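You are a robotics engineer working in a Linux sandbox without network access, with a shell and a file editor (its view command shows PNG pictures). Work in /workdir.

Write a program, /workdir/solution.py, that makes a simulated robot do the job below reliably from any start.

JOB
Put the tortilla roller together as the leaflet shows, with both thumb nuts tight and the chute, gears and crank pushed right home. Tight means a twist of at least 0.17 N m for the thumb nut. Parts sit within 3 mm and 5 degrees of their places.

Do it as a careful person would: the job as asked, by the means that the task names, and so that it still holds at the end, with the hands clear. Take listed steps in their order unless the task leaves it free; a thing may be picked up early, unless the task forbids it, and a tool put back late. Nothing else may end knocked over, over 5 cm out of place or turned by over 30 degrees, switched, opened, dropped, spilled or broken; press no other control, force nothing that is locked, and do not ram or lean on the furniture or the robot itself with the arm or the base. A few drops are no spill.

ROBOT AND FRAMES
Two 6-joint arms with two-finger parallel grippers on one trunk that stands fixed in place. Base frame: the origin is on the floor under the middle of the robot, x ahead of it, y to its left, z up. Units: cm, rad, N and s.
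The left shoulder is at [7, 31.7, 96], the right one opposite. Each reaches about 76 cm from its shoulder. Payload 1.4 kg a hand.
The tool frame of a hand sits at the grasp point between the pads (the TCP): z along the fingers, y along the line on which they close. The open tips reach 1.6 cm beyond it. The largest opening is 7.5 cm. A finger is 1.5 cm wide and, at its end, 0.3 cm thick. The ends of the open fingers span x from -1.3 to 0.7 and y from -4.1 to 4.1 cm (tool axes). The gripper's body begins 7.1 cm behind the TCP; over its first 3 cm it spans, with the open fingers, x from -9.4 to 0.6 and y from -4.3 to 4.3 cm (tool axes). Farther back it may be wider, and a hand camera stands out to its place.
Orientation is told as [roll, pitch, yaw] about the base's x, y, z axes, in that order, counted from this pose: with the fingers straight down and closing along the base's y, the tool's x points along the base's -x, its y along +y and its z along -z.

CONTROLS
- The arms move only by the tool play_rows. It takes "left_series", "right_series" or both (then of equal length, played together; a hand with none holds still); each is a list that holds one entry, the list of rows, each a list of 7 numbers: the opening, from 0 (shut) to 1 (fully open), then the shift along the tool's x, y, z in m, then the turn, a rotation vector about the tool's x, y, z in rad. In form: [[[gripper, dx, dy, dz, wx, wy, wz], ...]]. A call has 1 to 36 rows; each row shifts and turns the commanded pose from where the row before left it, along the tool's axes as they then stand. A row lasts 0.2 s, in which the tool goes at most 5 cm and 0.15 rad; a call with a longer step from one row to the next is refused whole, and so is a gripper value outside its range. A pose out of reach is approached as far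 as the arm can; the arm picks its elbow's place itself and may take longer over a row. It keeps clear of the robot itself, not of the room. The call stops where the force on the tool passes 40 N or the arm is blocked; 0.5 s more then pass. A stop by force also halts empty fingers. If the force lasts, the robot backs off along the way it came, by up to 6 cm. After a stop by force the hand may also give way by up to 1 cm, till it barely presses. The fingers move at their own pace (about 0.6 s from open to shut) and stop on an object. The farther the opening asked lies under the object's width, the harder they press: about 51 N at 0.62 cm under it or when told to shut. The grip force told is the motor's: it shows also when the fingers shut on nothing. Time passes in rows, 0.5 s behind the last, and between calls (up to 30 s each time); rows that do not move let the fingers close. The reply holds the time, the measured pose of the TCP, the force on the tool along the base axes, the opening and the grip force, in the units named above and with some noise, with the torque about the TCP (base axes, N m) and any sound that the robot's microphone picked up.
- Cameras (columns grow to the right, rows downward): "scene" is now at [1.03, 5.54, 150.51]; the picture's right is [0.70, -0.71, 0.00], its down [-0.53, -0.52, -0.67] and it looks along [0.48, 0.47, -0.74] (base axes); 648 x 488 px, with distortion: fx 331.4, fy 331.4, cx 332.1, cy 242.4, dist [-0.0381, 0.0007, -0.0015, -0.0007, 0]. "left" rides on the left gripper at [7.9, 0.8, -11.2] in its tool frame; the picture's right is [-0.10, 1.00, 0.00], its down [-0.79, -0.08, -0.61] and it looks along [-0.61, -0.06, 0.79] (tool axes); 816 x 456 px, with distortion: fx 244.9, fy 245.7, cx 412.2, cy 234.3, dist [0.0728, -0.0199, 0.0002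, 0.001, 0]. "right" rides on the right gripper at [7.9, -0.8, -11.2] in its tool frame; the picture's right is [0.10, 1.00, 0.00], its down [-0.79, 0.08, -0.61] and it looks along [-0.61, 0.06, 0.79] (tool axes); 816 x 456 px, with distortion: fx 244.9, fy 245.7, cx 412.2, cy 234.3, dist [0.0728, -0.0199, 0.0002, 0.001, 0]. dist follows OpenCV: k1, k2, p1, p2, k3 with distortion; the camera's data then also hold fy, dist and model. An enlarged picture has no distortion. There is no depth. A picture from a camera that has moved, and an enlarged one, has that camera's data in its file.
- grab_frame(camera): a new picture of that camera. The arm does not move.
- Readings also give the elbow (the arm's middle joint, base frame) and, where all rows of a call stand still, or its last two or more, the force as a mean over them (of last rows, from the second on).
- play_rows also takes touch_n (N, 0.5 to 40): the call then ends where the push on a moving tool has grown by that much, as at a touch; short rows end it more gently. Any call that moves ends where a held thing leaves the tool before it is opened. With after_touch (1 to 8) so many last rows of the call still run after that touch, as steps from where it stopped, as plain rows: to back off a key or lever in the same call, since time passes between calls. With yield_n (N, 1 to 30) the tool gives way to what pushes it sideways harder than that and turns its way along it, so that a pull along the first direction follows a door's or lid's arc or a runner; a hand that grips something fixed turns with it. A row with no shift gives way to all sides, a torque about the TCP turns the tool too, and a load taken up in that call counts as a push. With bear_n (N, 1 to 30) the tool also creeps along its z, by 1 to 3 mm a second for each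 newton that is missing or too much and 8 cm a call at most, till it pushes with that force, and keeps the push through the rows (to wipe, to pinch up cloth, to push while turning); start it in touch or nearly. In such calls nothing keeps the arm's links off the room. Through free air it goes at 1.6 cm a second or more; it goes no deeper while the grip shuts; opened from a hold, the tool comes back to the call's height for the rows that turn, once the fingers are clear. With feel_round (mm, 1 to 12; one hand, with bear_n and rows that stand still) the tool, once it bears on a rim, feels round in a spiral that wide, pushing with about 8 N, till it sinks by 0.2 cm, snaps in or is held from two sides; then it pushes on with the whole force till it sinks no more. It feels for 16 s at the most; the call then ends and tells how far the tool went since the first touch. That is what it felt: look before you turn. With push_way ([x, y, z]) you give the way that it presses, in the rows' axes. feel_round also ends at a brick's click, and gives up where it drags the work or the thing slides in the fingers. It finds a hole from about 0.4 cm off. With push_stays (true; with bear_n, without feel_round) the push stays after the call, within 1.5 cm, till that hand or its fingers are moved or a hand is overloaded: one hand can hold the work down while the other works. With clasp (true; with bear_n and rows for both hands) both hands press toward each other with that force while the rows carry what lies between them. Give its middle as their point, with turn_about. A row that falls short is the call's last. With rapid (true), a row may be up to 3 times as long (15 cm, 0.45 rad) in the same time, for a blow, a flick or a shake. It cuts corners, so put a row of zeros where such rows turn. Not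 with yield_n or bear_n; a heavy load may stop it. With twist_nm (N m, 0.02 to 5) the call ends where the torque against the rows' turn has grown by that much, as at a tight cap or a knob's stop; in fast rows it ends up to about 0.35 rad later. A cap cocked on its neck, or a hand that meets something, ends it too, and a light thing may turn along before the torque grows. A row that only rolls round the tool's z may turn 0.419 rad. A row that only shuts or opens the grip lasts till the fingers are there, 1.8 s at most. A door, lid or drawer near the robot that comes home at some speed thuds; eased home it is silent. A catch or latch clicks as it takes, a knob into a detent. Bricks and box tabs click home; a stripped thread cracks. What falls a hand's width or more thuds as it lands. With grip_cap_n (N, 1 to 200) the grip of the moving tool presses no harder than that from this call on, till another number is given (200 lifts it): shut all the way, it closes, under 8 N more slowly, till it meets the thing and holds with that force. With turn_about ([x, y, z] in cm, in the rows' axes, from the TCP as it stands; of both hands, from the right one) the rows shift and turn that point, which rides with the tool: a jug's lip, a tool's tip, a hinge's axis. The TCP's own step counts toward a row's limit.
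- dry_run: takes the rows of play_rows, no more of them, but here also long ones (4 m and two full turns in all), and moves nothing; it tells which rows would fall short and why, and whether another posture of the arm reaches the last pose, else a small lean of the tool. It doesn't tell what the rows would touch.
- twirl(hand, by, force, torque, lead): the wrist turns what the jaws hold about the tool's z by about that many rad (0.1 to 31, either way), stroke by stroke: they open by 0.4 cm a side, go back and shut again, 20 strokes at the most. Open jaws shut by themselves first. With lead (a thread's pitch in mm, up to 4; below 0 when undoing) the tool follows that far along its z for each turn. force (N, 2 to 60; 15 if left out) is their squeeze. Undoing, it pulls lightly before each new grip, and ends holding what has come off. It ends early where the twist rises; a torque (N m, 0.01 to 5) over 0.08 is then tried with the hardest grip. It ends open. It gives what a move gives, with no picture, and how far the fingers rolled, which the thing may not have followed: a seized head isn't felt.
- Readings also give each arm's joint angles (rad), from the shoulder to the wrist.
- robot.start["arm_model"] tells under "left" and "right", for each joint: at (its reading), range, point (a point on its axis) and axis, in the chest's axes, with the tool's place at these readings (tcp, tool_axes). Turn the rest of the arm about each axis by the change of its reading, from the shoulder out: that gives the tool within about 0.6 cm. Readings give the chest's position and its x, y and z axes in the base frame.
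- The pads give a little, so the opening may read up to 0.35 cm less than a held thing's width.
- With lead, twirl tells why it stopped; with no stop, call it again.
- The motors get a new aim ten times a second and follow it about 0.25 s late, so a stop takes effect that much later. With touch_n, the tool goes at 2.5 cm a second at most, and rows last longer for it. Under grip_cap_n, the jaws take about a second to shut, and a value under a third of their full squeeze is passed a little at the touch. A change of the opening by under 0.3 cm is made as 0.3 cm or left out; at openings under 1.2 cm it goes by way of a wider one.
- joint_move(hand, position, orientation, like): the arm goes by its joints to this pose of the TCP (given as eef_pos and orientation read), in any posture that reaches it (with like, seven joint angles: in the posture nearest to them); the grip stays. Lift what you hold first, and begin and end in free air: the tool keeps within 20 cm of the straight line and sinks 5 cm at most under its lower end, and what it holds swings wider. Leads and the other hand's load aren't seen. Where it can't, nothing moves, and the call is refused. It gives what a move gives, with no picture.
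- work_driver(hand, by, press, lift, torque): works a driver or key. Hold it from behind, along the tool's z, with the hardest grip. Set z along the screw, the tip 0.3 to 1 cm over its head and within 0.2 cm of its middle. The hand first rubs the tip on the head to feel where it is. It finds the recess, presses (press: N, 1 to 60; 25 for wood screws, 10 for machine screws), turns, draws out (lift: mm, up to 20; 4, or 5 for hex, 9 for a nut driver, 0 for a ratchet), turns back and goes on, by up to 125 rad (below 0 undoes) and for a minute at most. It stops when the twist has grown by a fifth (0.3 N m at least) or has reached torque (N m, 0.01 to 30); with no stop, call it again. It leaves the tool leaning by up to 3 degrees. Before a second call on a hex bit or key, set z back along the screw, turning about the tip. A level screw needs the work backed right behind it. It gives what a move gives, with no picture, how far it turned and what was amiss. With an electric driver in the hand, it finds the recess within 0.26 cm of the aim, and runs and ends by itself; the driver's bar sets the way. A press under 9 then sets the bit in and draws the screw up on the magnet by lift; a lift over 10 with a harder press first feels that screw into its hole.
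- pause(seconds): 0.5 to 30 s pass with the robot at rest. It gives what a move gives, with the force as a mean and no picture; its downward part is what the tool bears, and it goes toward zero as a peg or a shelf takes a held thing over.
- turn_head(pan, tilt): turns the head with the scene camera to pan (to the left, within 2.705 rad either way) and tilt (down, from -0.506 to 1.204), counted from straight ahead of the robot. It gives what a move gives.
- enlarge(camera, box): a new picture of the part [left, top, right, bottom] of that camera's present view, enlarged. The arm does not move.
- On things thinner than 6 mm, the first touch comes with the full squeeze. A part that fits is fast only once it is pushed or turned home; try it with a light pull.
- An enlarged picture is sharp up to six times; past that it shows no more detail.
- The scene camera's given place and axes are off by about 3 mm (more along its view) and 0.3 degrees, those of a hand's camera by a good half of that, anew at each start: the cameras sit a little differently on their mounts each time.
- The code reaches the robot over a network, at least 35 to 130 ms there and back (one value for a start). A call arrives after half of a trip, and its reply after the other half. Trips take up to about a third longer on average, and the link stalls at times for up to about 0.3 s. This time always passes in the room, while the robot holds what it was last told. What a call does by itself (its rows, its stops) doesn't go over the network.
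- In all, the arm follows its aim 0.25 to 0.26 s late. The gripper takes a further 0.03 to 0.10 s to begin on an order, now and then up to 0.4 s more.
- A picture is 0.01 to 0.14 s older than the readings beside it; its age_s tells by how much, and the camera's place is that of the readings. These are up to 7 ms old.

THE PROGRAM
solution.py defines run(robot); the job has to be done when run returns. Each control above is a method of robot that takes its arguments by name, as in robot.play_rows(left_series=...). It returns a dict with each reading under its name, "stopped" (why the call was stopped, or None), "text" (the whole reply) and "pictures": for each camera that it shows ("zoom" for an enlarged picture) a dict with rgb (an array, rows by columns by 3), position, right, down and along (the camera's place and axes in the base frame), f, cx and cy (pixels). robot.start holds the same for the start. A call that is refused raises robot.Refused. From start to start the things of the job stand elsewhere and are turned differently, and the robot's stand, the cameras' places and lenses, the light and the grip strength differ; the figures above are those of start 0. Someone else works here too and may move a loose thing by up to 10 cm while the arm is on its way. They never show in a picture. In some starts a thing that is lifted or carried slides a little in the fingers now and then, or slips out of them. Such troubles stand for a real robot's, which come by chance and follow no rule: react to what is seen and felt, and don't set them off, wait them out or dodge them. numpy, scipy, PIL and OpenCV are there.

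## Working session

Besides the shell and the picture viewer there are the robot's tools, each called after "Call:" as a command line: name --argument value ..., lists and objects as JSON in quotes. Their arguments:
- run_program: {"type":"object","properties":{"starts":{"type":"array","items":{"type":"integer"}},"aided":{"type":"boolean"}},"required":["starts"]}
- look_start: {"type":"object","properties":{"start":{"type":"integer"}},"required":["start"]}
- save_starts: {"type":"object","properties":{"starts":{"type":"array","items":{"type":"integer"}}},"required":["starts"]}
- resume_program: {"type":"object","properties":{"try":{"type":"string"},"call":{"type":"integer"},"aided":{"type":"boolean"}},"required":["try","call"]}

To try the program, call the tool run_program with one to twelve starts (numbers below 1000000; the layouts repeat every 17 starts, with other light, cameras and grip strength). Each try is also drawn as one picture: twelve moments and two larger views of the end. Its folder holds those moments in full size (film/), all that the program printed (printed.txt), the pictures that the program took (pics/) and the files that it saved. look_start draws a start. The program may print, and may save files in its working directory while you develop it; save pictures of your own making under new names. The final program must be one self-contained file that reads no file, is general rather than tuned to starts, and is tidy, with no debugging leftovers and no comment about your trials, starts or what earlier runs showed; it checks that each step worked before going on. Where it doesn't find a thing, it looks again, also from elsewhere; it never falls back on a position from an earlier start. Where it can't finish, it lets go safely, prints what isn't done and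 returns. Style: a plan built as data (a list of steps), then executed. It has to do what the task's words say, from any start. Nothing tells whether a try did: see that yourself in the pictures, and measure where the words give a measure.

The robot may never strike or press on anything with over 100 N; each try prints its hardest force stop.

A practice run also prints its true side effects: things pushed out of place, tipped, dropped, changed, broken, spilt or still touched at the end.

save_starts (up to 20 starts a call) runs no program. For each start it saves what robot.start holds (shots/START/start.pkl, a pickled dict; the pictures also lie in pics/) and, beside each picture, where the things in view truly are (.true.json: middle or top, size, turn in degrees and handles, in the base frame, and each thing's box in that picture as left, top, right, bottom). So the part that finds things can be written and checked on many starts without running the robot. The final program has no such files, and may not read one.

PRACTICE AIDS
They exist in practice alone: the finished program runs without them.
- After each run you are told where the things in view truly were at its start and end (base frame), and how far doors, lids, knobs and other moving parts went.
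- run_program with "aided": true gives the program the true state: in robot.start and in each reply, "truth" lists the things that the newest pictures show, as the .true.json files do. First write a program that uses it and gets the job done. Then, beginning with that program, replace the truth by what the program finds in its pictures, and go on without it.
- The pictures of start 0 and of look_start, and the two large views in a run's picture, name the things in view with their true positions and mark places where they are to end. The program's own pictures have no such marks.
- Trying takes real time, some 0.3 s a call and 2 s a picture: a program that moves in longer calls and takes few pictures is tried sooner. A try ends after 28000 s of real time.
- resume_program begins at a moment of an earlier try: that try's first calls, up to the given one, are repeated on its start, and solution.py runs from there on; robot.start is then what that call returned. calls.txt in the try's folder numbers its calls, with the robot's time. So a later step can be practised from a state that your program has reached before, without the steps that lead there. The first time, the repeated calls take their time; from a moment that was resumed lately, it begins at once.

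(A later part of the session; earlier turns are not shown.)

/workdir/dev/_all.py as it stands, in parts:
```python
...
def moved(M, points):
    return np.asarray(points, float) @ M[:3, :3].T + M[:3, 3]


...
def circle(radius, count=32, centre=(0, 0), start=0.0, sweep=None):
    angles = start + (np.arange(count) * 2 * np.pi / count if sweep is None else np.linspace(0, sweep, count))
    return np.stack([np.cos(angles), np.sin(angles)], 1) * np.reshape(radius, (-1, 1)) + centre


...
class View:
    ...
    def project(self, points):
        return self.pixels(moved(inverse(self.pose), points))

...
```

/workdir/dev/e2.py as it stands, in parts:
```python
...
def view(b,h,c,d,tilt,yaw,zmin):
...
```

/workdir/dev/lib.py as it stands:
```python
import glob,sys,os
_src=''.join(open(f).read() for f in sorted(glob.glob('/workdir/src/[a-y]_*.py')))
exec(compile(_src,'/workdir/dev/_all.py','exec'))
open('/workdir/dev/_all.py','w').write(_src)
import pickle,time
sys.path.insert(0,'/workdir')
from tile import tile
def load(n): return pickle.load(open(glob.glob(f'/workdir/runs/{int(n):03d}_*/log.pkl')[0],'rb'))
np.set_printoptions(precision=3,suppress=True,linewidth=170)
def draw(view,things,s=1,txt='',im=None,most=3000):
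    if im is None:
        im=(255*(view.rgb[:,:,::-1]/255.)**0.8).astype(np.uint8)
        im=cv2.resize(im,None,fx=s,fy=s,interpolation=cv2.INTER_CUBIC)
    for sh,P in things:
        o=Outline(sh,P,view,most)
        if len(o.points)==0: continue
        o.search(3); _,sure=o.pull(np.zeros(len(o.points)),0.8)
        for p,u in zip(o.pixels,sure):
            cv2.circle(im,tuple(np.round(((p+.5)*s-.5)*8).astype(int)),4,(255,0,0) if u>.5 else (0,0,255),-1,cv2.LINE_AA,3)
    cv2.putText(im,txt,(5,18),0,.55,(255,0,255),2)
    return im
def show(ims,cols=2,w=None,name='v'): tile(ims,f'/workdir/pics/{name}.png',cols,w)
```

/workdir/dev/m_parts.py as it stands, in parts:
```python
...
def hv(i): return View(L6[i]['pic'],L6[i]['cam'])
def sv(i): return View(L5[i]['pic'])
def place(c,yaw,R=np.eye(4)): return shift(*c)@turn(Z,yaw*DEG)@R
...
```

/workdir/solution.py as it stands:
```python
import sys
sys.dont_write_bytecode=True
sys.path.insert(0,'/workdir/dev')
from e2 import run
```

```bash
cd /workdir && cat dev/core0.py dev/m_frame.py dev/m_parts.py mk.sh
```

```text
import numpy as np, pickle, cv2, time
from scipy.spatial.transform import Rotation as Rot
R0=np.diag([-1.,1,-1])
def T(R=None,p=(0,0,0)):
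    M=np.eye(4)
    if R is not None: M[:3,:3]=R
    M[:3,3]=p; return M
def inv(M): return T(M[:3,:3].T,-M[:3,:3].T@M[:3,3])
def rot(v): return cv2.Rodrigues(np.array(v,float))[0]
def rotvec(R): return Rot.from_matrix(R).as_rotvec()
def rx(a): return rot([a,0,0])
def ry(a): return rot([0,a,0])
def rz(a): return rot([0,0,a])
def ap(M,p): return np.asarray(p,float)@M[:3,:3].T+M[:3,3]
def unit(v): v=np.asarray(v,float); return v/np.linalg.norm(v)
D=np.pi/180
SIDE={'left':1,'right':-1}
LO=np.array([-2.5,-1.53589,0.03491,-1.53589,-1.53589,-2.05949]); HI=np.array([2.5,2.05949,3.05433,1.53589,1.53589,2.05949])
def joints(r,h):
    q=r[h+'_joint angles']; s=-SIDE[h]
    return np.array([s*q[0],q[1],q[3],q[4],s*(q[5]-np.pi/2),s*q[6]])
L1,L2,L3,BEND=26.405,25.22,7.40,0.2397
WT=np.array([4.44,0,16.62])
def fk_all(h,q):
    M=T(rz(q[0]),[6,30*SIDE[h],96]); out=[M]
    M=M@T(ry(q[1]),[2,0,0]); out.append(M)
    M=M@T(ry(q[2]),[0,0,L1]); out.append(M)
    M=M@T(ry(q[3]),[-L2*np.sin(BEND),0,L2*np.cos(BEND)]); out.append(M)
    M=M@T(rx(q[4]),[0,0,L3]); out.append(M)
    M=M@T(rz(q[5])); out.append(M)
    out.append(M@T(None,WT)); return out
def fk(h,q): return fk_all(h,q)[-1]
def ik(h,M):
    R=M[:3,:3]; w=M[:3,3]-R@WT-[6,30*SIDE[h],96]
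    q0=np.arctan2(w[1],w[0]); A=rz(-q0)@R
    q4=np.arcsin(np.clip(-A[1,2],-1,1)); s=np.arctan2(A[0,2],A[2,2])%(2*np.pi); q5=np.arctan2(A[1,0],A[1,1])
    a=np.hypot(w[0],w[1])-2-L3*np.sin(s); b=w[2]-L3*np.cos(s)
    c=(a*a+b*b-L1*L1-L2*L2)/(2*L1*L2)
    if abs(c)>1: return None
    e=np.arccos(c); q1=np.arctan2(a,b)-np.arctan2(L2*np.sin(e),L1+L2*c)
    return np.array([q0,q1,e+BEND,s-q1-e-BEND,q4,q5])
def margin(q):
    if q is None: return -1
    return min((q-LO).min(),(HI-q).min(),q[2]-BEND-0.15)
def pose(r,h): return T(Rot.from_euler('xyz',r[h+'_orientation']).as_matrix()@R0,r[h+'_eef_pos'])
def tool(p,roll=0,pitch=0,yaw=0): return T(rz(yaw*D)@ry(pitch*D)@rx(roll*D)@R0,p)
def camT(p): 
    R=np.array([p['right'],p['down'],p['along']]).T; u,_,v=np.linalg.svd(R); return T(u@v,p['position'])
class Bot:
    def __init__(s,robot):
        s.robot=robot; s.r=robot.start; s.g={h:min(1,s.r[h+'_opening']/7.5) for h in SIDE}; s.log=[]
        s.mount={h:inv(pose(s.r,h))@camT(robot.start['pictures'][h]) for h in SIDE if h in robot.start['pictures']}
    def pose(s,h): return pose(s.r,h)
    def rows(s,h,rows,**k):
        for i in range(0,len(rows),36):
            s.r=s.robot.play_rows(**{h+'_series':[[list(map(float,x)) for x in rows[i:i+36]]]},**k)
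            if s.r['stopped']: print('STOP',s.r['stopped']); break
        return s.r
    def path(s,h,Ms,**k):
        rows=[];C=s.pose(h)
        for M in Ms:
            d=inv(C)@M; rows.append([s.g[h],*(d[:3,3]/100),*rotvec(d[:3,:3])]); C=M
        return s.rows(h,rows,**k)
    def line(s,h,M,v=3.,w=.12,**k):
        C=s.pose(h); rv=rotvec(C[:3,:3].T@M[:3,:3]); d=M[:3,3]-C[:3,3]
        n=int(max(np.linalg.norm(d)/v,np.linalg.norm(rv)/w))+1
        return s.path(h,[T(C[:3,:3]@rot(rv*t),C[:3,3]+d*t) for t in np.arange(1,n+1)/n],**k)
    def jm(s,h,M):
        q1=ik(h,M); assert margin(q1)>0,q1
        q0=ik(h,s.pose(h)); n=1
        while True:
            Ms=[fk(h,q0+(q1-q0)*t) for t in np.arange(n+1)/n]
            ds=[inv(a)@b for a,b in zip(Ms,Ms[1:])]
            if max(max(np.linalg.norm(d[:3,3])/4,np.linalg.norm(rotvec(d[:3,:3]))/.13) for d in ds)<1: break
            n+=1
        return s.path(h,Ms[1:])
    def keep(s,tag,r,key):
        p=r['pictures'][key]; s.log.append(dict(tag=tag,pic=p,r={k:v for k,v in s.r.items() if k not in('pictures','text')},truth=r.get('truth'))); return p
    def grab(s,c,tag=''): return s.keep(tag+':'+c,s.robot.grab_frame(camera=c),c)
    def zoom(s,c,box,tag=''): return s.keep(tag+':z'+c,s.robot.enlarge(camera=c,box=[int(round(b)) for b in box]),'zoom')
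    def save(s): pickle.dump(s.log,open('log.pkl','wb'))
def proj(p,X,M=None):
    M=camT(p) if M is None else M
    x=ap(inv(M),X); u=x[...,0]/x[...,2]; v=x[...,1]/x[...,2]
    if 'dist' in p:
        k1,k2,p1,p2,k3=p['dist']; r2=u*u+v*v; k=1+k1*r2+k2*r2*r2+k3*r2**3
        u,v=u*k+2*p1*u*v+p2*(r2+2*u*u),v*k+p1*(r2+2*v*v)+2*p2*u*v
    return np.stack([p['f']*u+p['cx'],p.get('fy',p['f'])*v+p['cy']],-1)
from bundle import *
FP=dict(xi=6.9,xo=8.5,H=11.3,ty=6.0,cy=6.5,cz=10.9,by=7.1,bt=1.2,sy=2.1,sw=.55,mw=.8,mz=10.8,sb=9.5,wy=2.2,wz=4.7,wr=1.3,ry=5.5,rz=10.3,rr=.35,st=13.5,sr=.3,sc=.2,sz=13.35,bx=8.5,bf=-9.4,bb=9.5,rd=.3,l0=6.3,l1=6.9,lz=2.2,lx=6.9,scx=6,scf=-8.4,scb=8.5,scr=.5)
def frame(xi,xo,H,ty,cy,cz,by,bt,sy,sw,mw,mz,sb,wy,wz,wr,ry,rz,rr,st,sr,sc,sz,bx,bf,bb,rd,l0,l1,lz,lx,scx,scf,scb,scr):
    half=np.vstack([[[by,bt],[cy,cz],[ty,H],[sy+mw,H],[sy+sw,mz]],circle(sw,9,(sy,sb),0,-np.pi),[[sy-sw,mz],[sy-mw,H]]])
    side=np.vstack([half,half[::-1]*[-1,1]])
    win=np.vstack([circle(wr,9,(wy,wz),-np.pi/2,np.pi),circle(wr,9,(-wy,wz),np.pi/2,np.pi)])
    def rr_(i): 
        r=max(rd-i,.01); return np.vstack([circle(r,4,c,a,np.pi/2) for c,a in [((bx-rd,bb-rd),0),((-bx+rd,bb-rd),np.pi/2),((-bx+rd,bf+rd),np.pi),((bx-rd,bf+rd),1.5*np.pi)]])
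    s=[prism(side,xi,xo,[win],at=ALONG_X),prism(side,-xo,-xi,[win],at=ALONG_X),
       loft([level(rr_(rd*.3),.3*rd),level(rr_(0),rd),level(rr_(0),bt-rd),level(rr_(rd*.3),bt-.3*rd),level(rr_(rd*.95),bt)],creases=False),
       block((-lx,l0,bt),(lx,l0+.6,lz))]
    for k in(-1,1):
        s+=[lathe([(rr,-xi),(rr,xi)],16,(k*ry,rz),at=ALONG_X),lathe([(sr,H),(sr,sz),(sc,st)],16,(k*(xi+xo)/2,0),creases=False)]
        s+=[lathe([(scr,bt),(scr*.7,bt+.2)],16,(k*scx,y),creases=False) for y in(scf,scb)]
    return Shape(*s,paint='green')
if __name__=='__main__':
    L=load(5); sh=frame(**FP); F=rigid(rotation([0,0,-89.8*DEG]),[54.88,7.58,74])
    t=time.time(); v=View(L[1]['pic']); f=Fit(sh,F,[v],leeway(F,[1,1,.01],[.001,.001,.05]),20); print(f.pose,f.match,time.time()-t); F=f.pose
    items=[dict(views=[v],pose=F,doubt=leeway(F,[.3,.3,.02],[.003,.003,.05]))]; idx=[1]
    for i in range(13,48,2):
        v=View(L[i]['pic']); t=time.time(); piv=v.pose[:3,3]; d=leeway(F,.6,.06)
        f=Fit(sh,F,[v],d,70,piv); f=Fit(sh,F,[v],d,8,piv,f.state); print(i,round(f.match,2),f.count,d@f.state,round(time.time()-t,2))
        items.append(dict(views=[v],pose=f.pose,guess=F,state=f.state,doubt=d,pivot=piv)); idx.append(i)
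    show([draw(it['views'][0],[(sh,it['pose'])],txt=str(i)) for i,it in zip(idx,items)][:16],4,490)
    pickle.dump((idx,[(it['pose'],it.get('state')) for it in items]),open('f5.pkl','wb'))
from bundle import *
L6=load(6); L5=load(5)
def hv(i): return View(L6[i]['pic'],L6[i]['cam'])
def sv(i): return View(L5[i]['pic'])
def place(c,yaw,R=np.eye(4)): return shift(*c)@turn(Z,yaw*DEG)@R
def start(sh,G,views,reach=60,turns=.012,sh_=.5):
    items=[]
    for v in views:
        d=leeway(G,sh_,turns); f=Fit(sh,G,[v],d,reach); items.append(dict(views=[v],pose=f.pose,guess=G,state=f.state,doubt=d,m=f.match))
    return items
def crop(sh,it,s=1,size=(480,400)):
    v=it['views'][0]; uv=v.project(moved(it['pose'],sh.points)); lo=np.clip(uv.min(0)-12,0,v.size).astype(int); hi=np.clip(uv.max(0)+12,0,v.size).astype(int)
    s=min(size[0]/(hi-lo)[0],size[1]/(hi-lo)[1]); im=draw(v,[(sh,it['pose'])],s=s)
    return im[int(lo[1]*s):int(hi[1]*s),int(lo[0]*s):int(hi[0]*s)]
def gear(n,ro,ri,wt,wb,ph,sq,th):
    n=int(n); a=(np.arange(n)[:,None]+ph+np.array([-wb,-wt,wt,wb])).ravel()*2*np.pi/n; r=np.tile([ri,ro,ro,ri],n)
    return Shape(prism(np.c_[np.cos(a),np.sin(a)]*r[:,None],-th,th,[rectangle(-sq,sq,-sq,sq)],at=ALONG_X),paint='brass')
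def nut(n,ro,ri,H,bz,br,hr,ph):
    n=int(n); return Shape(prism(circle(np.tile([ro,ri,ri],n),3*n,start=ph),bz,H,[circle(hr,16)]),lathe([(br,0),(br,bz)]),paint='brass')
def bar(w,l,H,z,hr,py,pw,pl):
    return Shape(prism(rectangle(-w,w,-l,l),z,H,[circle(hr,20)]),*[block((-pw,k*py-pl,0),(pw,k*py+pl,z)) for k in(-1,1)])
def crank(hr,hl,sq,aw,at,al,er,gr,g0,g1,g2,g3,gr0,gr3):
    return Shape(prism(circle(hr),0,hl,[rectangle(-sq,sq,-sq,sq)],at=ALONG_X),block((0,-aw,-al+er*.8),(at,aw,-hr*.85)),lathe([(er,0),(er,at)],32,(0,-al),at=ALONG_X),
      lathe([(gr0,g0),(gr,g1),(gr,g2),(gr3,g3)],32,(0,-al),at=ALONG_X))
def roller(r,bl,ch,sr,s0,s1,sq,c,right,rs,re):
    def sqend(a,b): return loft([level(rectangle(-k,k,-k,k),z) for k,z in[(sq,a),(sq,b-c),(sq-c,b)]],at=ALONG_X)
    s=[lathe([(r-ch,-bl),(r,-bl+ch),(r,bl-ch),(r-ch,bl)],48,at=ALONG_X),lathe([(sr,-s0),(sr,-bl)],24,at=ALONG_X)]
    p,f,k=sqend(s0,s1); s.append((moved(turn(Z,np.pi),p),f,k))
    if right: s+=[lathe([(sr,bl),(sr,rs)],24,at=ALONG_X),sqend(rs,re)]
    else: s+=[lathe([(sr,bl),(sr,re-c),(sr-c,re)],24,at=ALONG_X)]
    return Shape(*s)
if __name__=='__main__':
    ims=[]
    G=place((36.5,26.2,76),-37); P=dict(n=28,ro=2,ri=1.75,wt=.12,wb=.3,ph=0,sq=.45,th=.8)
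    for n in (24,26,28,30,32):
        for ph in (0,.25,.5,.75): print(n,ph,round(np.mean([i['m'] for i in start(gear(**{**P,'n':n,'ph':ph}),G,[hv(2),hv(3)])]),2),end=' | ')
    print()
    G=place((37.8,6,74),-88); Q=dict(n=16,ro=1.15,ri=1.09,H=1.6,bz=.4,br=.85,hr=.3,ph=0)
    it=start(nut(**Q),G,[hv(6),hv(7),hv(8)]); Q=bundle(nut,Q,it,['ri','H','bz','br','hr','ph']); ims+=[crop(nut(**Q),i) for i in it]
    G=place((36.7,12.9,74),-118); Q=dict(w=.9,l=4,H=2,z=1.1,hr=.35,py=2.1,pw=.7,pl=.55)
    it=start(bar(**Q),G,[hv(9),hv(10),hv(11),hv(12),sv(6)]); Q=bundle(bar,Q,it,['w','z','hr','py','pw','pl']); ims+=[crop(bar(**Q),i) for i in it]
    G=place((38.6,-25.3,75.1),-92,turn(X,np.pi/2)@shift(-3.3,0,3.3)); Q=dict(hr=1.1,hl=2.2,sq=.45,aw=.6,at=1,al=6.7,er=1.,gr=1.0,g0=1,g1=1.5,g2=6,g3=6.6,gr0=.75,gr3=.7)
    it=start(crank(**Q),G,[hv(i) for i in range(25,33)]+[sv(9)],turns=.03); Q=bundle(crank,Q,it,[k for k in Q if k!='g3'],rounds=((12,6),(10,4),(6,2.5),(4,1.5),(3,1),(3,.8))); ims+=[crop(crank(**Q),i) for i in it[:4]]
    G=place((57.4,35.1,76.8),-87,turn(X,6*DEG)); Q=dict(r=2,bl=6.6,ch=.2,sr=.6,s0=8.6,s1=10.8,sq=.45,c=.1,right=1,rs=8.6,re=10.8)
    it=start(roller(**Q),G,[hv(i) for i in range(13,24)]+[sv(4)],turns=.03); Q=bundle(roller,Q,it,['bl','ch','sr','s0','sq','c','rs','re','r'],rounds=((12,6),(10,4),(6,2.5),(4,1.5),(3,1),(3,.8))); ims+=[crop(roller(**Q),it[i]) for i in(4,5,8,9)]
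    for i in it: print(turn_of(inverse(place((0,0,0),-87))@i['pose'])/DEG,end='')
    show(ims,4)
#!/bin/bash
# make a stub solution.py that runs dev/$1.py
cat > /workdir/solution.py <<F
import sys
sys.dont_write_bytecode=True
sys.path.insert(0,'/workdir/dev')
from $1 import run
F
```

View /workdir/start0/pics/000_scene.png

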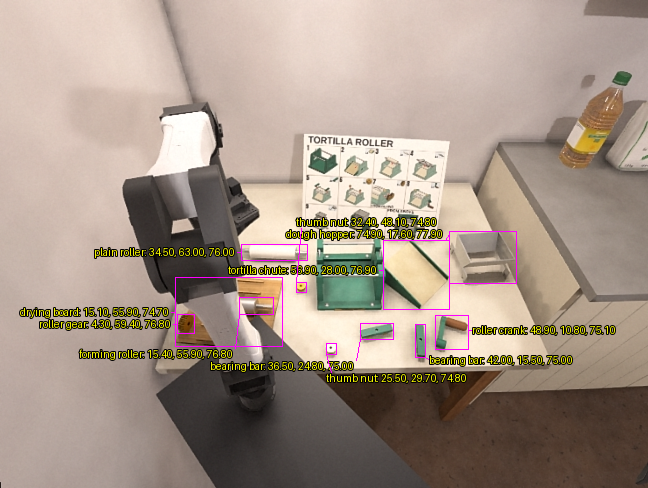

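```bash
cd /workdir && cat dev/e2.py dev/ls.py tile.py && cat shots/1/pics/*scene*.true.json | head -c 5000; ls shots/1 shots/1/pics; cd dev; python ls.py 6 4 490 33 34 35 36 37 38 39 40 41 42 43 44 45 46 47 48
```

```text
from core0 import *
from e1 import box
OFF={'left':np.array([0,-.027,.03,-.033,.015,-.057]),'right':np.array([-.003,0,-.008,.018,.012,-.005])}
def true_cam(b,h): return fk(h,ik(h,b.pose(h))+OFF[h])@b.mount[h]
def zoom_pts(b,h,pts,tag):
    p=dict(b.robot.start['pictures'][h]); C=true_cam(b,h) if h!='scene' else camT(p)
    uv=proj(p,pts,C); H,W=p['rgb'].shape[:2]; lo=np.maximum(uv.min(0),0); hi=np.minimum(uv.max(0),[W,H])
    if (hi-lo).min()<10: return
    b.zoom(h,[*lo,*hi],tag); b.log[-1]['cam']=C
def view(b,h,c,d,tilt,yaw,zmin):
    s=SIDE[h]; az=np.arctan2(c[1]-30*s,c[0]-6)
    R=rz(az)@ry(-tilt*D)@rz(yaw*D)@R0; ray=R@[-np.sin(24*D),0,np.cos(24*D)]
    for dd in np.arange(d,40):
        M=T(R,c-ray*dd-R@b.mount[h][:3,3])
        low=ap(M,[[0,4,1.6],[0,-4,1.6],[10,0,-10],[-9,4,-7],[-9,-4,-7]])
        if low[:,2].min()>zmin: break
    q=ik(h,M)
    if margin(q)<.08 or ap(M,[[10,0,-11]])[0,1]>52: print('skip',c,tilt,yaw); return False
    for k in (0,):
        C=b.pose(h); up=T(None,[0,0,3])
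        if C[2,3]<90 and margin(ik(h,up@C))>.02: b.line(h,up@C)
    b.jm(h,fk(h,q-OFF[h])); return True
def run(robot):
    b=Bot(robot); tr=robot.start['truth']
    b.jm('left',tool([24,30,101])); b.jm('right',tool([24,-30,101]))
    P=lambda n,k=0:np.array([t for t in tr if n in t['name']][k]['centre'])
    jobs=[('left','gear',P('gear',1),[4.4]*3,80,[(0,0),(15,70),(30,60),(40,20),(10,-80),(25,-60)]),
          ('left','nut',P('nut',0),[3,3,2.4],79,[(0,0),(30,0),(55,0),(20,-70)]),
          ('left','bar',P('bar',1),[8,6,2.4],79,[(0,0),(30,0),(55,0),(20,-70),(10,70)]),
          ('left','form',P('forming'),[5,22,5],84,[(20,0),(45,0),(20,70),(20,-60)]),
          ('left','formR',P('forming')+[0,-8.5,0],[4,6,4],83,[(20,0),(45,0),(20,-60)]),
          ('left','formL',P('forming')+[-.4,8.5,0],[4,6,4],83,[(20,0),(45,0),(20,-60)]),
          ('left','plain',P('plain'),[5,22,5],84,[(35,0),(35,-60)]),
          ('right','crank',P('crank'),[10,8,2.4],79,[(0,0),(35,0),(10,80),(10,-80),(25,-60)]),
          ('right','hub',P('crank')+[-3.3,2.2,0],[3.5]*3,79,[(10,-90),(20,-100),(10,90)]),
          ('right','hopper',P('hopper'),[16,16,8],85,[(20,0),(45,0),(60,0),(20,70),(20,-70)]),
          ('right','chute',P('chute'),[15,14,6],89,[(25,0),(45,0),(25,70),(25,-70)])]
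    last=None
    for h,n,c,s,zmin,V in jobs:
        if last and last!=h: b.jm(last,tool([24,30*SIDE[last],101]))
        if n in('form','plain','hopper','chute'): b.jm(h,tool([30,28*SIDE[h],98],pitch=-10))
        last=h
        for tilt,yaw in V:
            if view(b,h,c,max(15,max(s)*1.1),tilt,yaw,zmin): zoom_pts(b,h,box(c,np.array(s)+1),n)
    # the right gripper, seen by the scene camera
    for k,(pi,ya,g) in enumerate([(0,0,1),(-50,0,1),(-80,0,1),(-80,-90,1),(-80,90,1),(-80,90,0),(-50,0,0),(0,90,0)]):
        M=T(rz(45*D)@ry(pi*D)@rz(ya*D)@R0,[30,-6,101] if pi==0 else [38,2,108]); b.g['right']=g
        if margin(ik('right',M))<0: print('no',k); continue
        b.jm('right',M); b.rows('right',[[g,0,0,0,0,0,0]]*3)
        zoom_pts(b,'scene',ap(M,box([0,0,-8],[20,12,22])),'grip'); b.log[-1]['tool']=fk('right',ik('right',b.pose('right'))+OFF['right'])
        if k in(0,5): b.grab('right','own'); b.zoom('right',[300,130,520,300],'own')
    b.save()
import sys; sys.path.insert(0,'/workdir'); sys.path.insert(0,'/workdir/dev')
import pickle,glob,cv2
from tile import tile
def load(n): return pickle.load(open(glob.glob(f'/workdir/runs/{int(n):03d}_*/log.pkl')[0],'rb'))
if __name__=='__main__':
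    L=load(sys.argv[1])
    if len(sys.argv)==2:
        for i,e in enumerate(L): print(i,e['tag'],round(e['pic']['f']),end=' | ')
    else:
        ims=[]
        for i in map(int,sys.argv[4:]):
            im=L[i]['pic']['rgb'][:,:,::-1].copy(); cv2.putText(im,f"{i} {L[i]['tag']}",(5,20),0,.6,(0,0,255),2); ims.append(im)
        tile(ims,'/workdir/pics/v.png',int(sys.argv[2]),int(sys.argv[3]) or None)
import sys,cv2,numpy as np
def tile(files,out,cols=2,w=None):
    ims=[cv2.imread(f) if isinstance(f,str) else f for f in files]
    if w: ims=[cv2.resize(i,(w,int(i.shape[0]*w/i.shape[1])),interpolation=cv2.INTER_AREA if w<i.shape[1] else cv2.INTER_CUBIC) for i in ims]
    H=max(i.shape[0] for i in ims);W=max(i.shape[1] for i in ims)
    rows=-(-len(ims)//cols)
    o=np.zeros((rows*H,cols*W,3),np.uint8)
    for k,i in enumerate(ims):
        r,c=divmod(k,cols);o[r*H:r*H+i.shape[0],c*W:c*W+i.shape[1]]=i
    cv2.imwrite(out,o)
if __name__=='__main__':
    tile(sys.argv[4:],sys.argv[1],int(sys.argv[2]),int(sys.argv[3]) or None)
{"time_s": 0.0, "things": [{"name": "tortilla chute", "centre": [59.4, -10.7, 76.9], "size": [13.4, 14.5, 5.8], "yaw": -92.0, "tilt": 0, "foot_top_z": [74.0, 79.8], "box": [362, 187, 376, 235]}, {"name": "plain roller", "centre": [64.6, 35.9, 76.8], "size": [20.6, 4.0, 4.0], "yaw": -87.0, "tilt": 6, "foot_top_z": [74.6, 79.0], "box": [204, 183, 231, 197]}, {"name": "forming roller", "centre": [57.4, 35.1, 76.8], "size": [21.6, 4.0, 4.0], "yaw": -87.0, "tilt": 6, "foot_top_z": [74.6, 79.0], "box": [198, 201, 227, 215]}, {"name": "bearing bar", "centre": [69.0, 6.9, 75.0], "size": [1.8, 8.0, 2.0], "yaw": -161.0, "tilt": 0, "foot_top_z": [74.0, 76.0], "box": [317, 182, 343, 194]}, {"name": "bearing bar", "centre": [36.7, 12.9, 75.0], "size": [1.8, 8.0,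 2.0], "yaw": -118.0, "tilt": 0, "foot_top_z": [74.0, 76.0], "box": [286, 264, 309, 292]}, {"name": "roller gear", "centre": [47.0, 42.5, 76.8], "size": [1.6, 4.0, 4.0], "yaw": -55.0, "tilt": 0, "foot_top_z": [74.8, 78.8], "box": [192, 227, 206, 244]}, {"name": "roller gear", "centre": [36.5, 26.2, 76.0], "size": [1.6, 4.0, 4.0], "yaw": -37.0, "tilt": 0, "foot_top_z": [74.0, 78.0], "box": [239, 266, 255, 282]}, {"name": "roller crank", "centre": [38.6, -25.3, 75.1], "size": [6.6, 2.2, 8.8], "yaw": -92.0, "tilt": 90, "foot_top_z": [74.0, 76.2], "box": [428, 265, 454, 297]}, {"name": "dough hopper", "centre": [54.3, -29.0, 77.9], "size": [12.8, 12.8, 7.8], "yaw": -119.0, "tilt": 0, "foot_top_z": [74.0, 81.8], "box": [425, 201, 480, 261]}, {"name": "thumb nut", "centre": [37.8, 6.0, 74.8], "size": [2.3, 2.3, 1.6], "yaw": -88.0, "tilt": 0, "foot_top_z": [74.0, 75.6], "box": [320, 271, 329, 282]}, {"name": "thumb nut", "centre": [41.1, -8.3, 74.8], "size": [2.3, 2.3, 1.6], "yaw": 109.0, "tilt": 0, "foot_top_z": [74.0, 75.6], "box": [373, 264, 382, 274]}, {"name": "drying board", "centre": [57.2, 35.3, 74.7], "size": [23.0, 20.4, 1.4], "yaw": -87.0, "tilt": 0, "foot_top_z": [74.0, 75.4], "box": [189, 191, 269, 243]}]}shots/1:
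pics
start.pkl

shots/1/pics:
000_left.json
000_left.png
000_left.true.json
000_right.json
000_right.png
000_right.true.json
000_scene.json
000_scene.png
000_scene.true.json
```

View /workdir/pics/v.png

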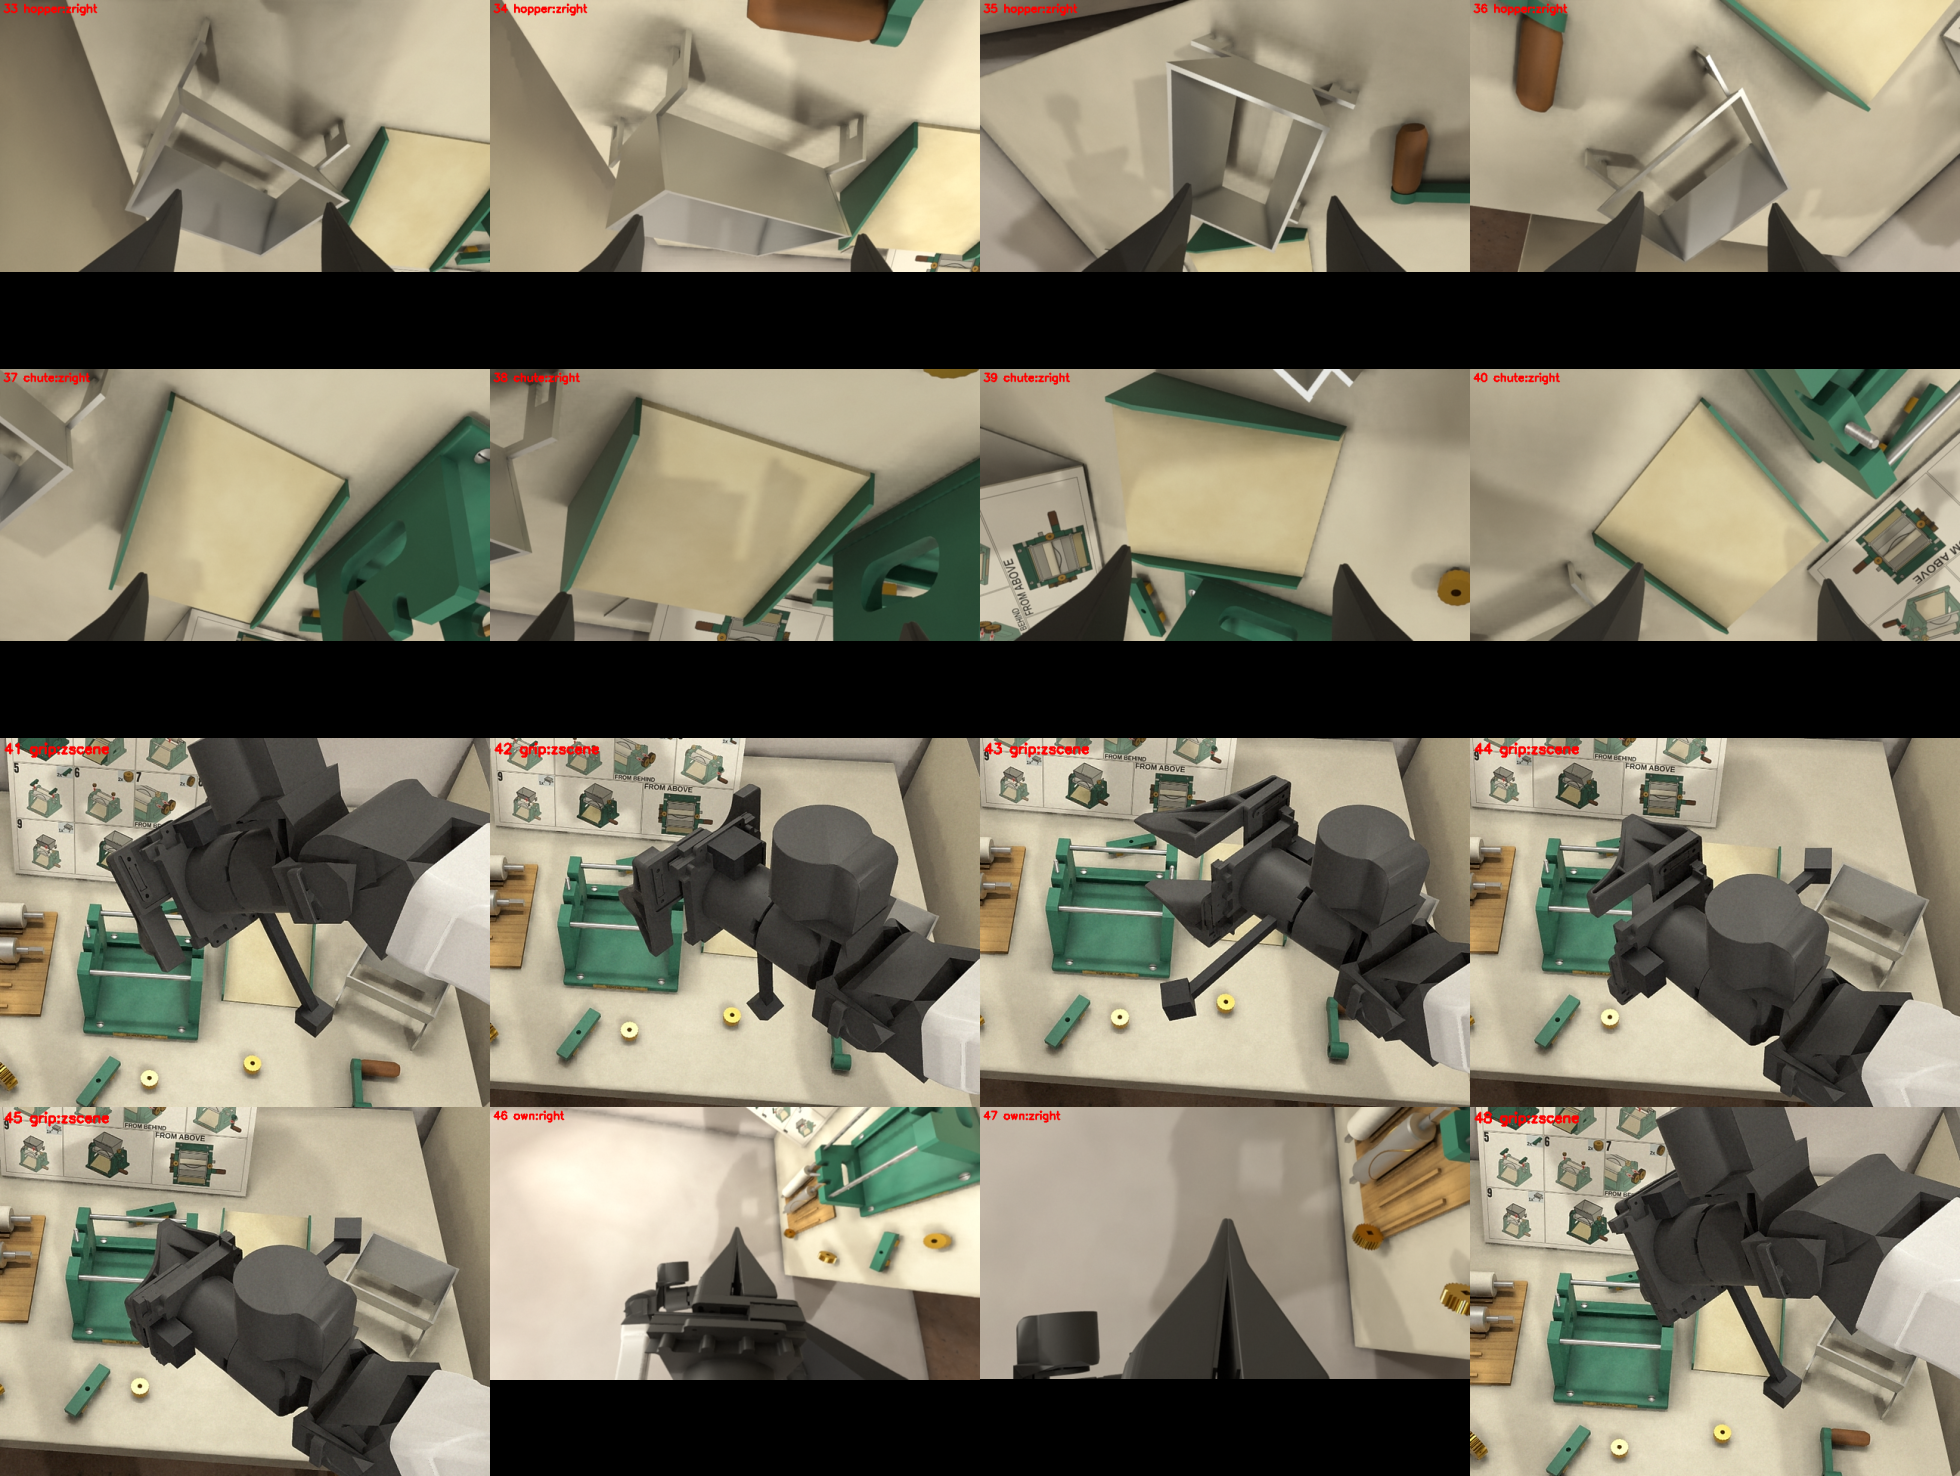

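```bash
cd /workdir/dev; python - <<'E'
from m_parts import *
ims=[]
for v in [hv(33),hv(34),hv(35),hv(36),sv(10),sv(2)]:
    im=v.rgb[:,:,::-1].astype(float); im=np.clip((im-50)*1.4,0,255).astype(np.uint8); ims.append(im)
show(ims,2,980)
E
```

```text
(no output)
```

View /workdir/pics/v.png

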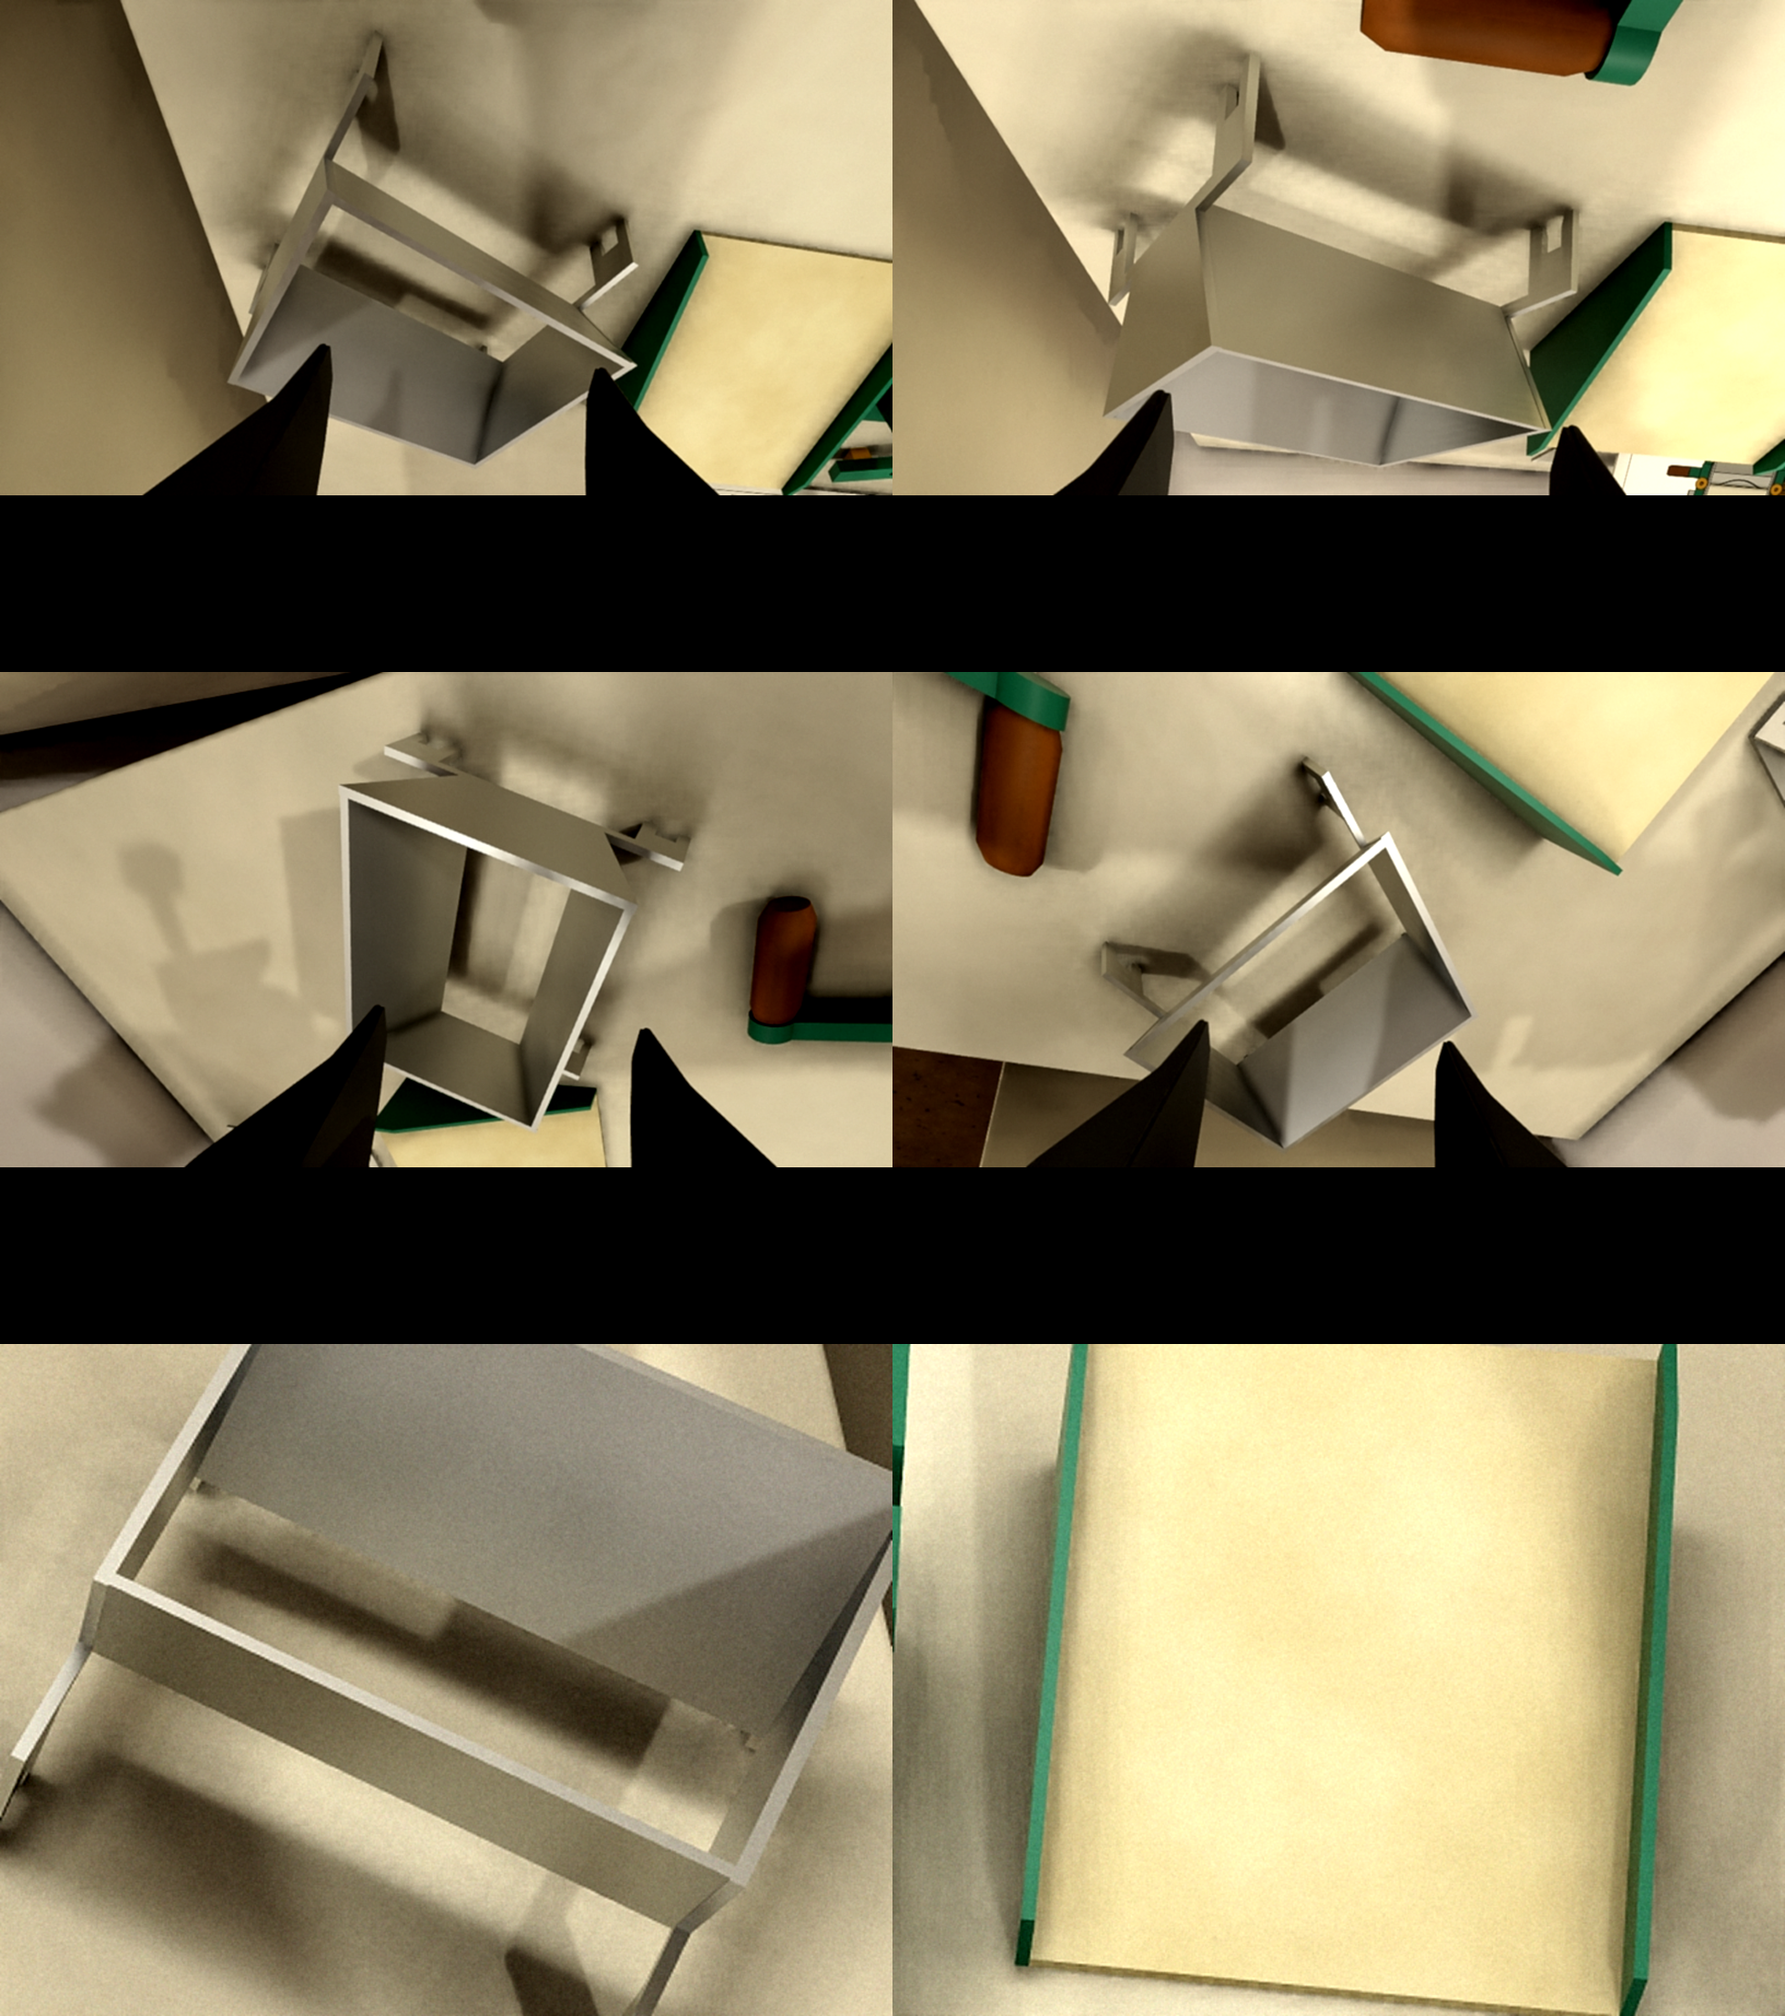

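```bash
cd /workdir/dev; cat >> lib.py <<'E'
def ortho(view,P,origin,u,v,ur,vr,s=50):
    us=np.arange(ur[0],ur[1],1/s); vs=np.arange(vr[1],vr[0],-1/s)
    pts=np.array(origin)+us[None,:,None]*np.array(u)+vs[:,None,None]*np.array(v)
    im=cv2.remap(view.rgb[:,:,::-1],np.float32(view.project(moved(P,pts))),None,cv2.INTER_CUBIC)
    im=np.clip((im.astype(float)-20)*1.25,0,255).astype(np.uint8)
    for a in range(int(np.ceil(ur[0])),int(ur[1])+1):
        cv2.putText(im,str(a),(int((a-ur[0])*s)-5,12),0,.4,(255,0,255),1)
        for b in range(int(np.ceil(vr[0])),int(vr[1])+1): cv2.circle(im,(int((a-ur[0])*s),int((vr[1]-b)*s)),2,(0,0,255),-1)
    for b in range(int(np.ceil(vr[0])),int(vr[1])+1): cv2.putText(im,str(b),(2,int((vr[1]-b)*s)+4),0,.4,(255,0,255),1)
    return im
E
python - <<'E'
from m_parts import *
G=place((54.3,-29,74),-119); C=place((59.4,-10.7,74),-92)
ims=[ortho(hv(i),G,(x,0,0),Y,Z,(-8,8),(-1,9),40) for i,x in[(34,6.4),(34,-6.1),(35,6.4),(33,-6.1)]]
ims+=[ortho(hv(i),C,(x,0,0),Y,Z,(-8,8),(-1,9),40) for i,x in[(38,6.7),(39,6.7),(38,-6.35),(39,-6.35)]]
show(ims,3)
E
```

```text
(no output)
```

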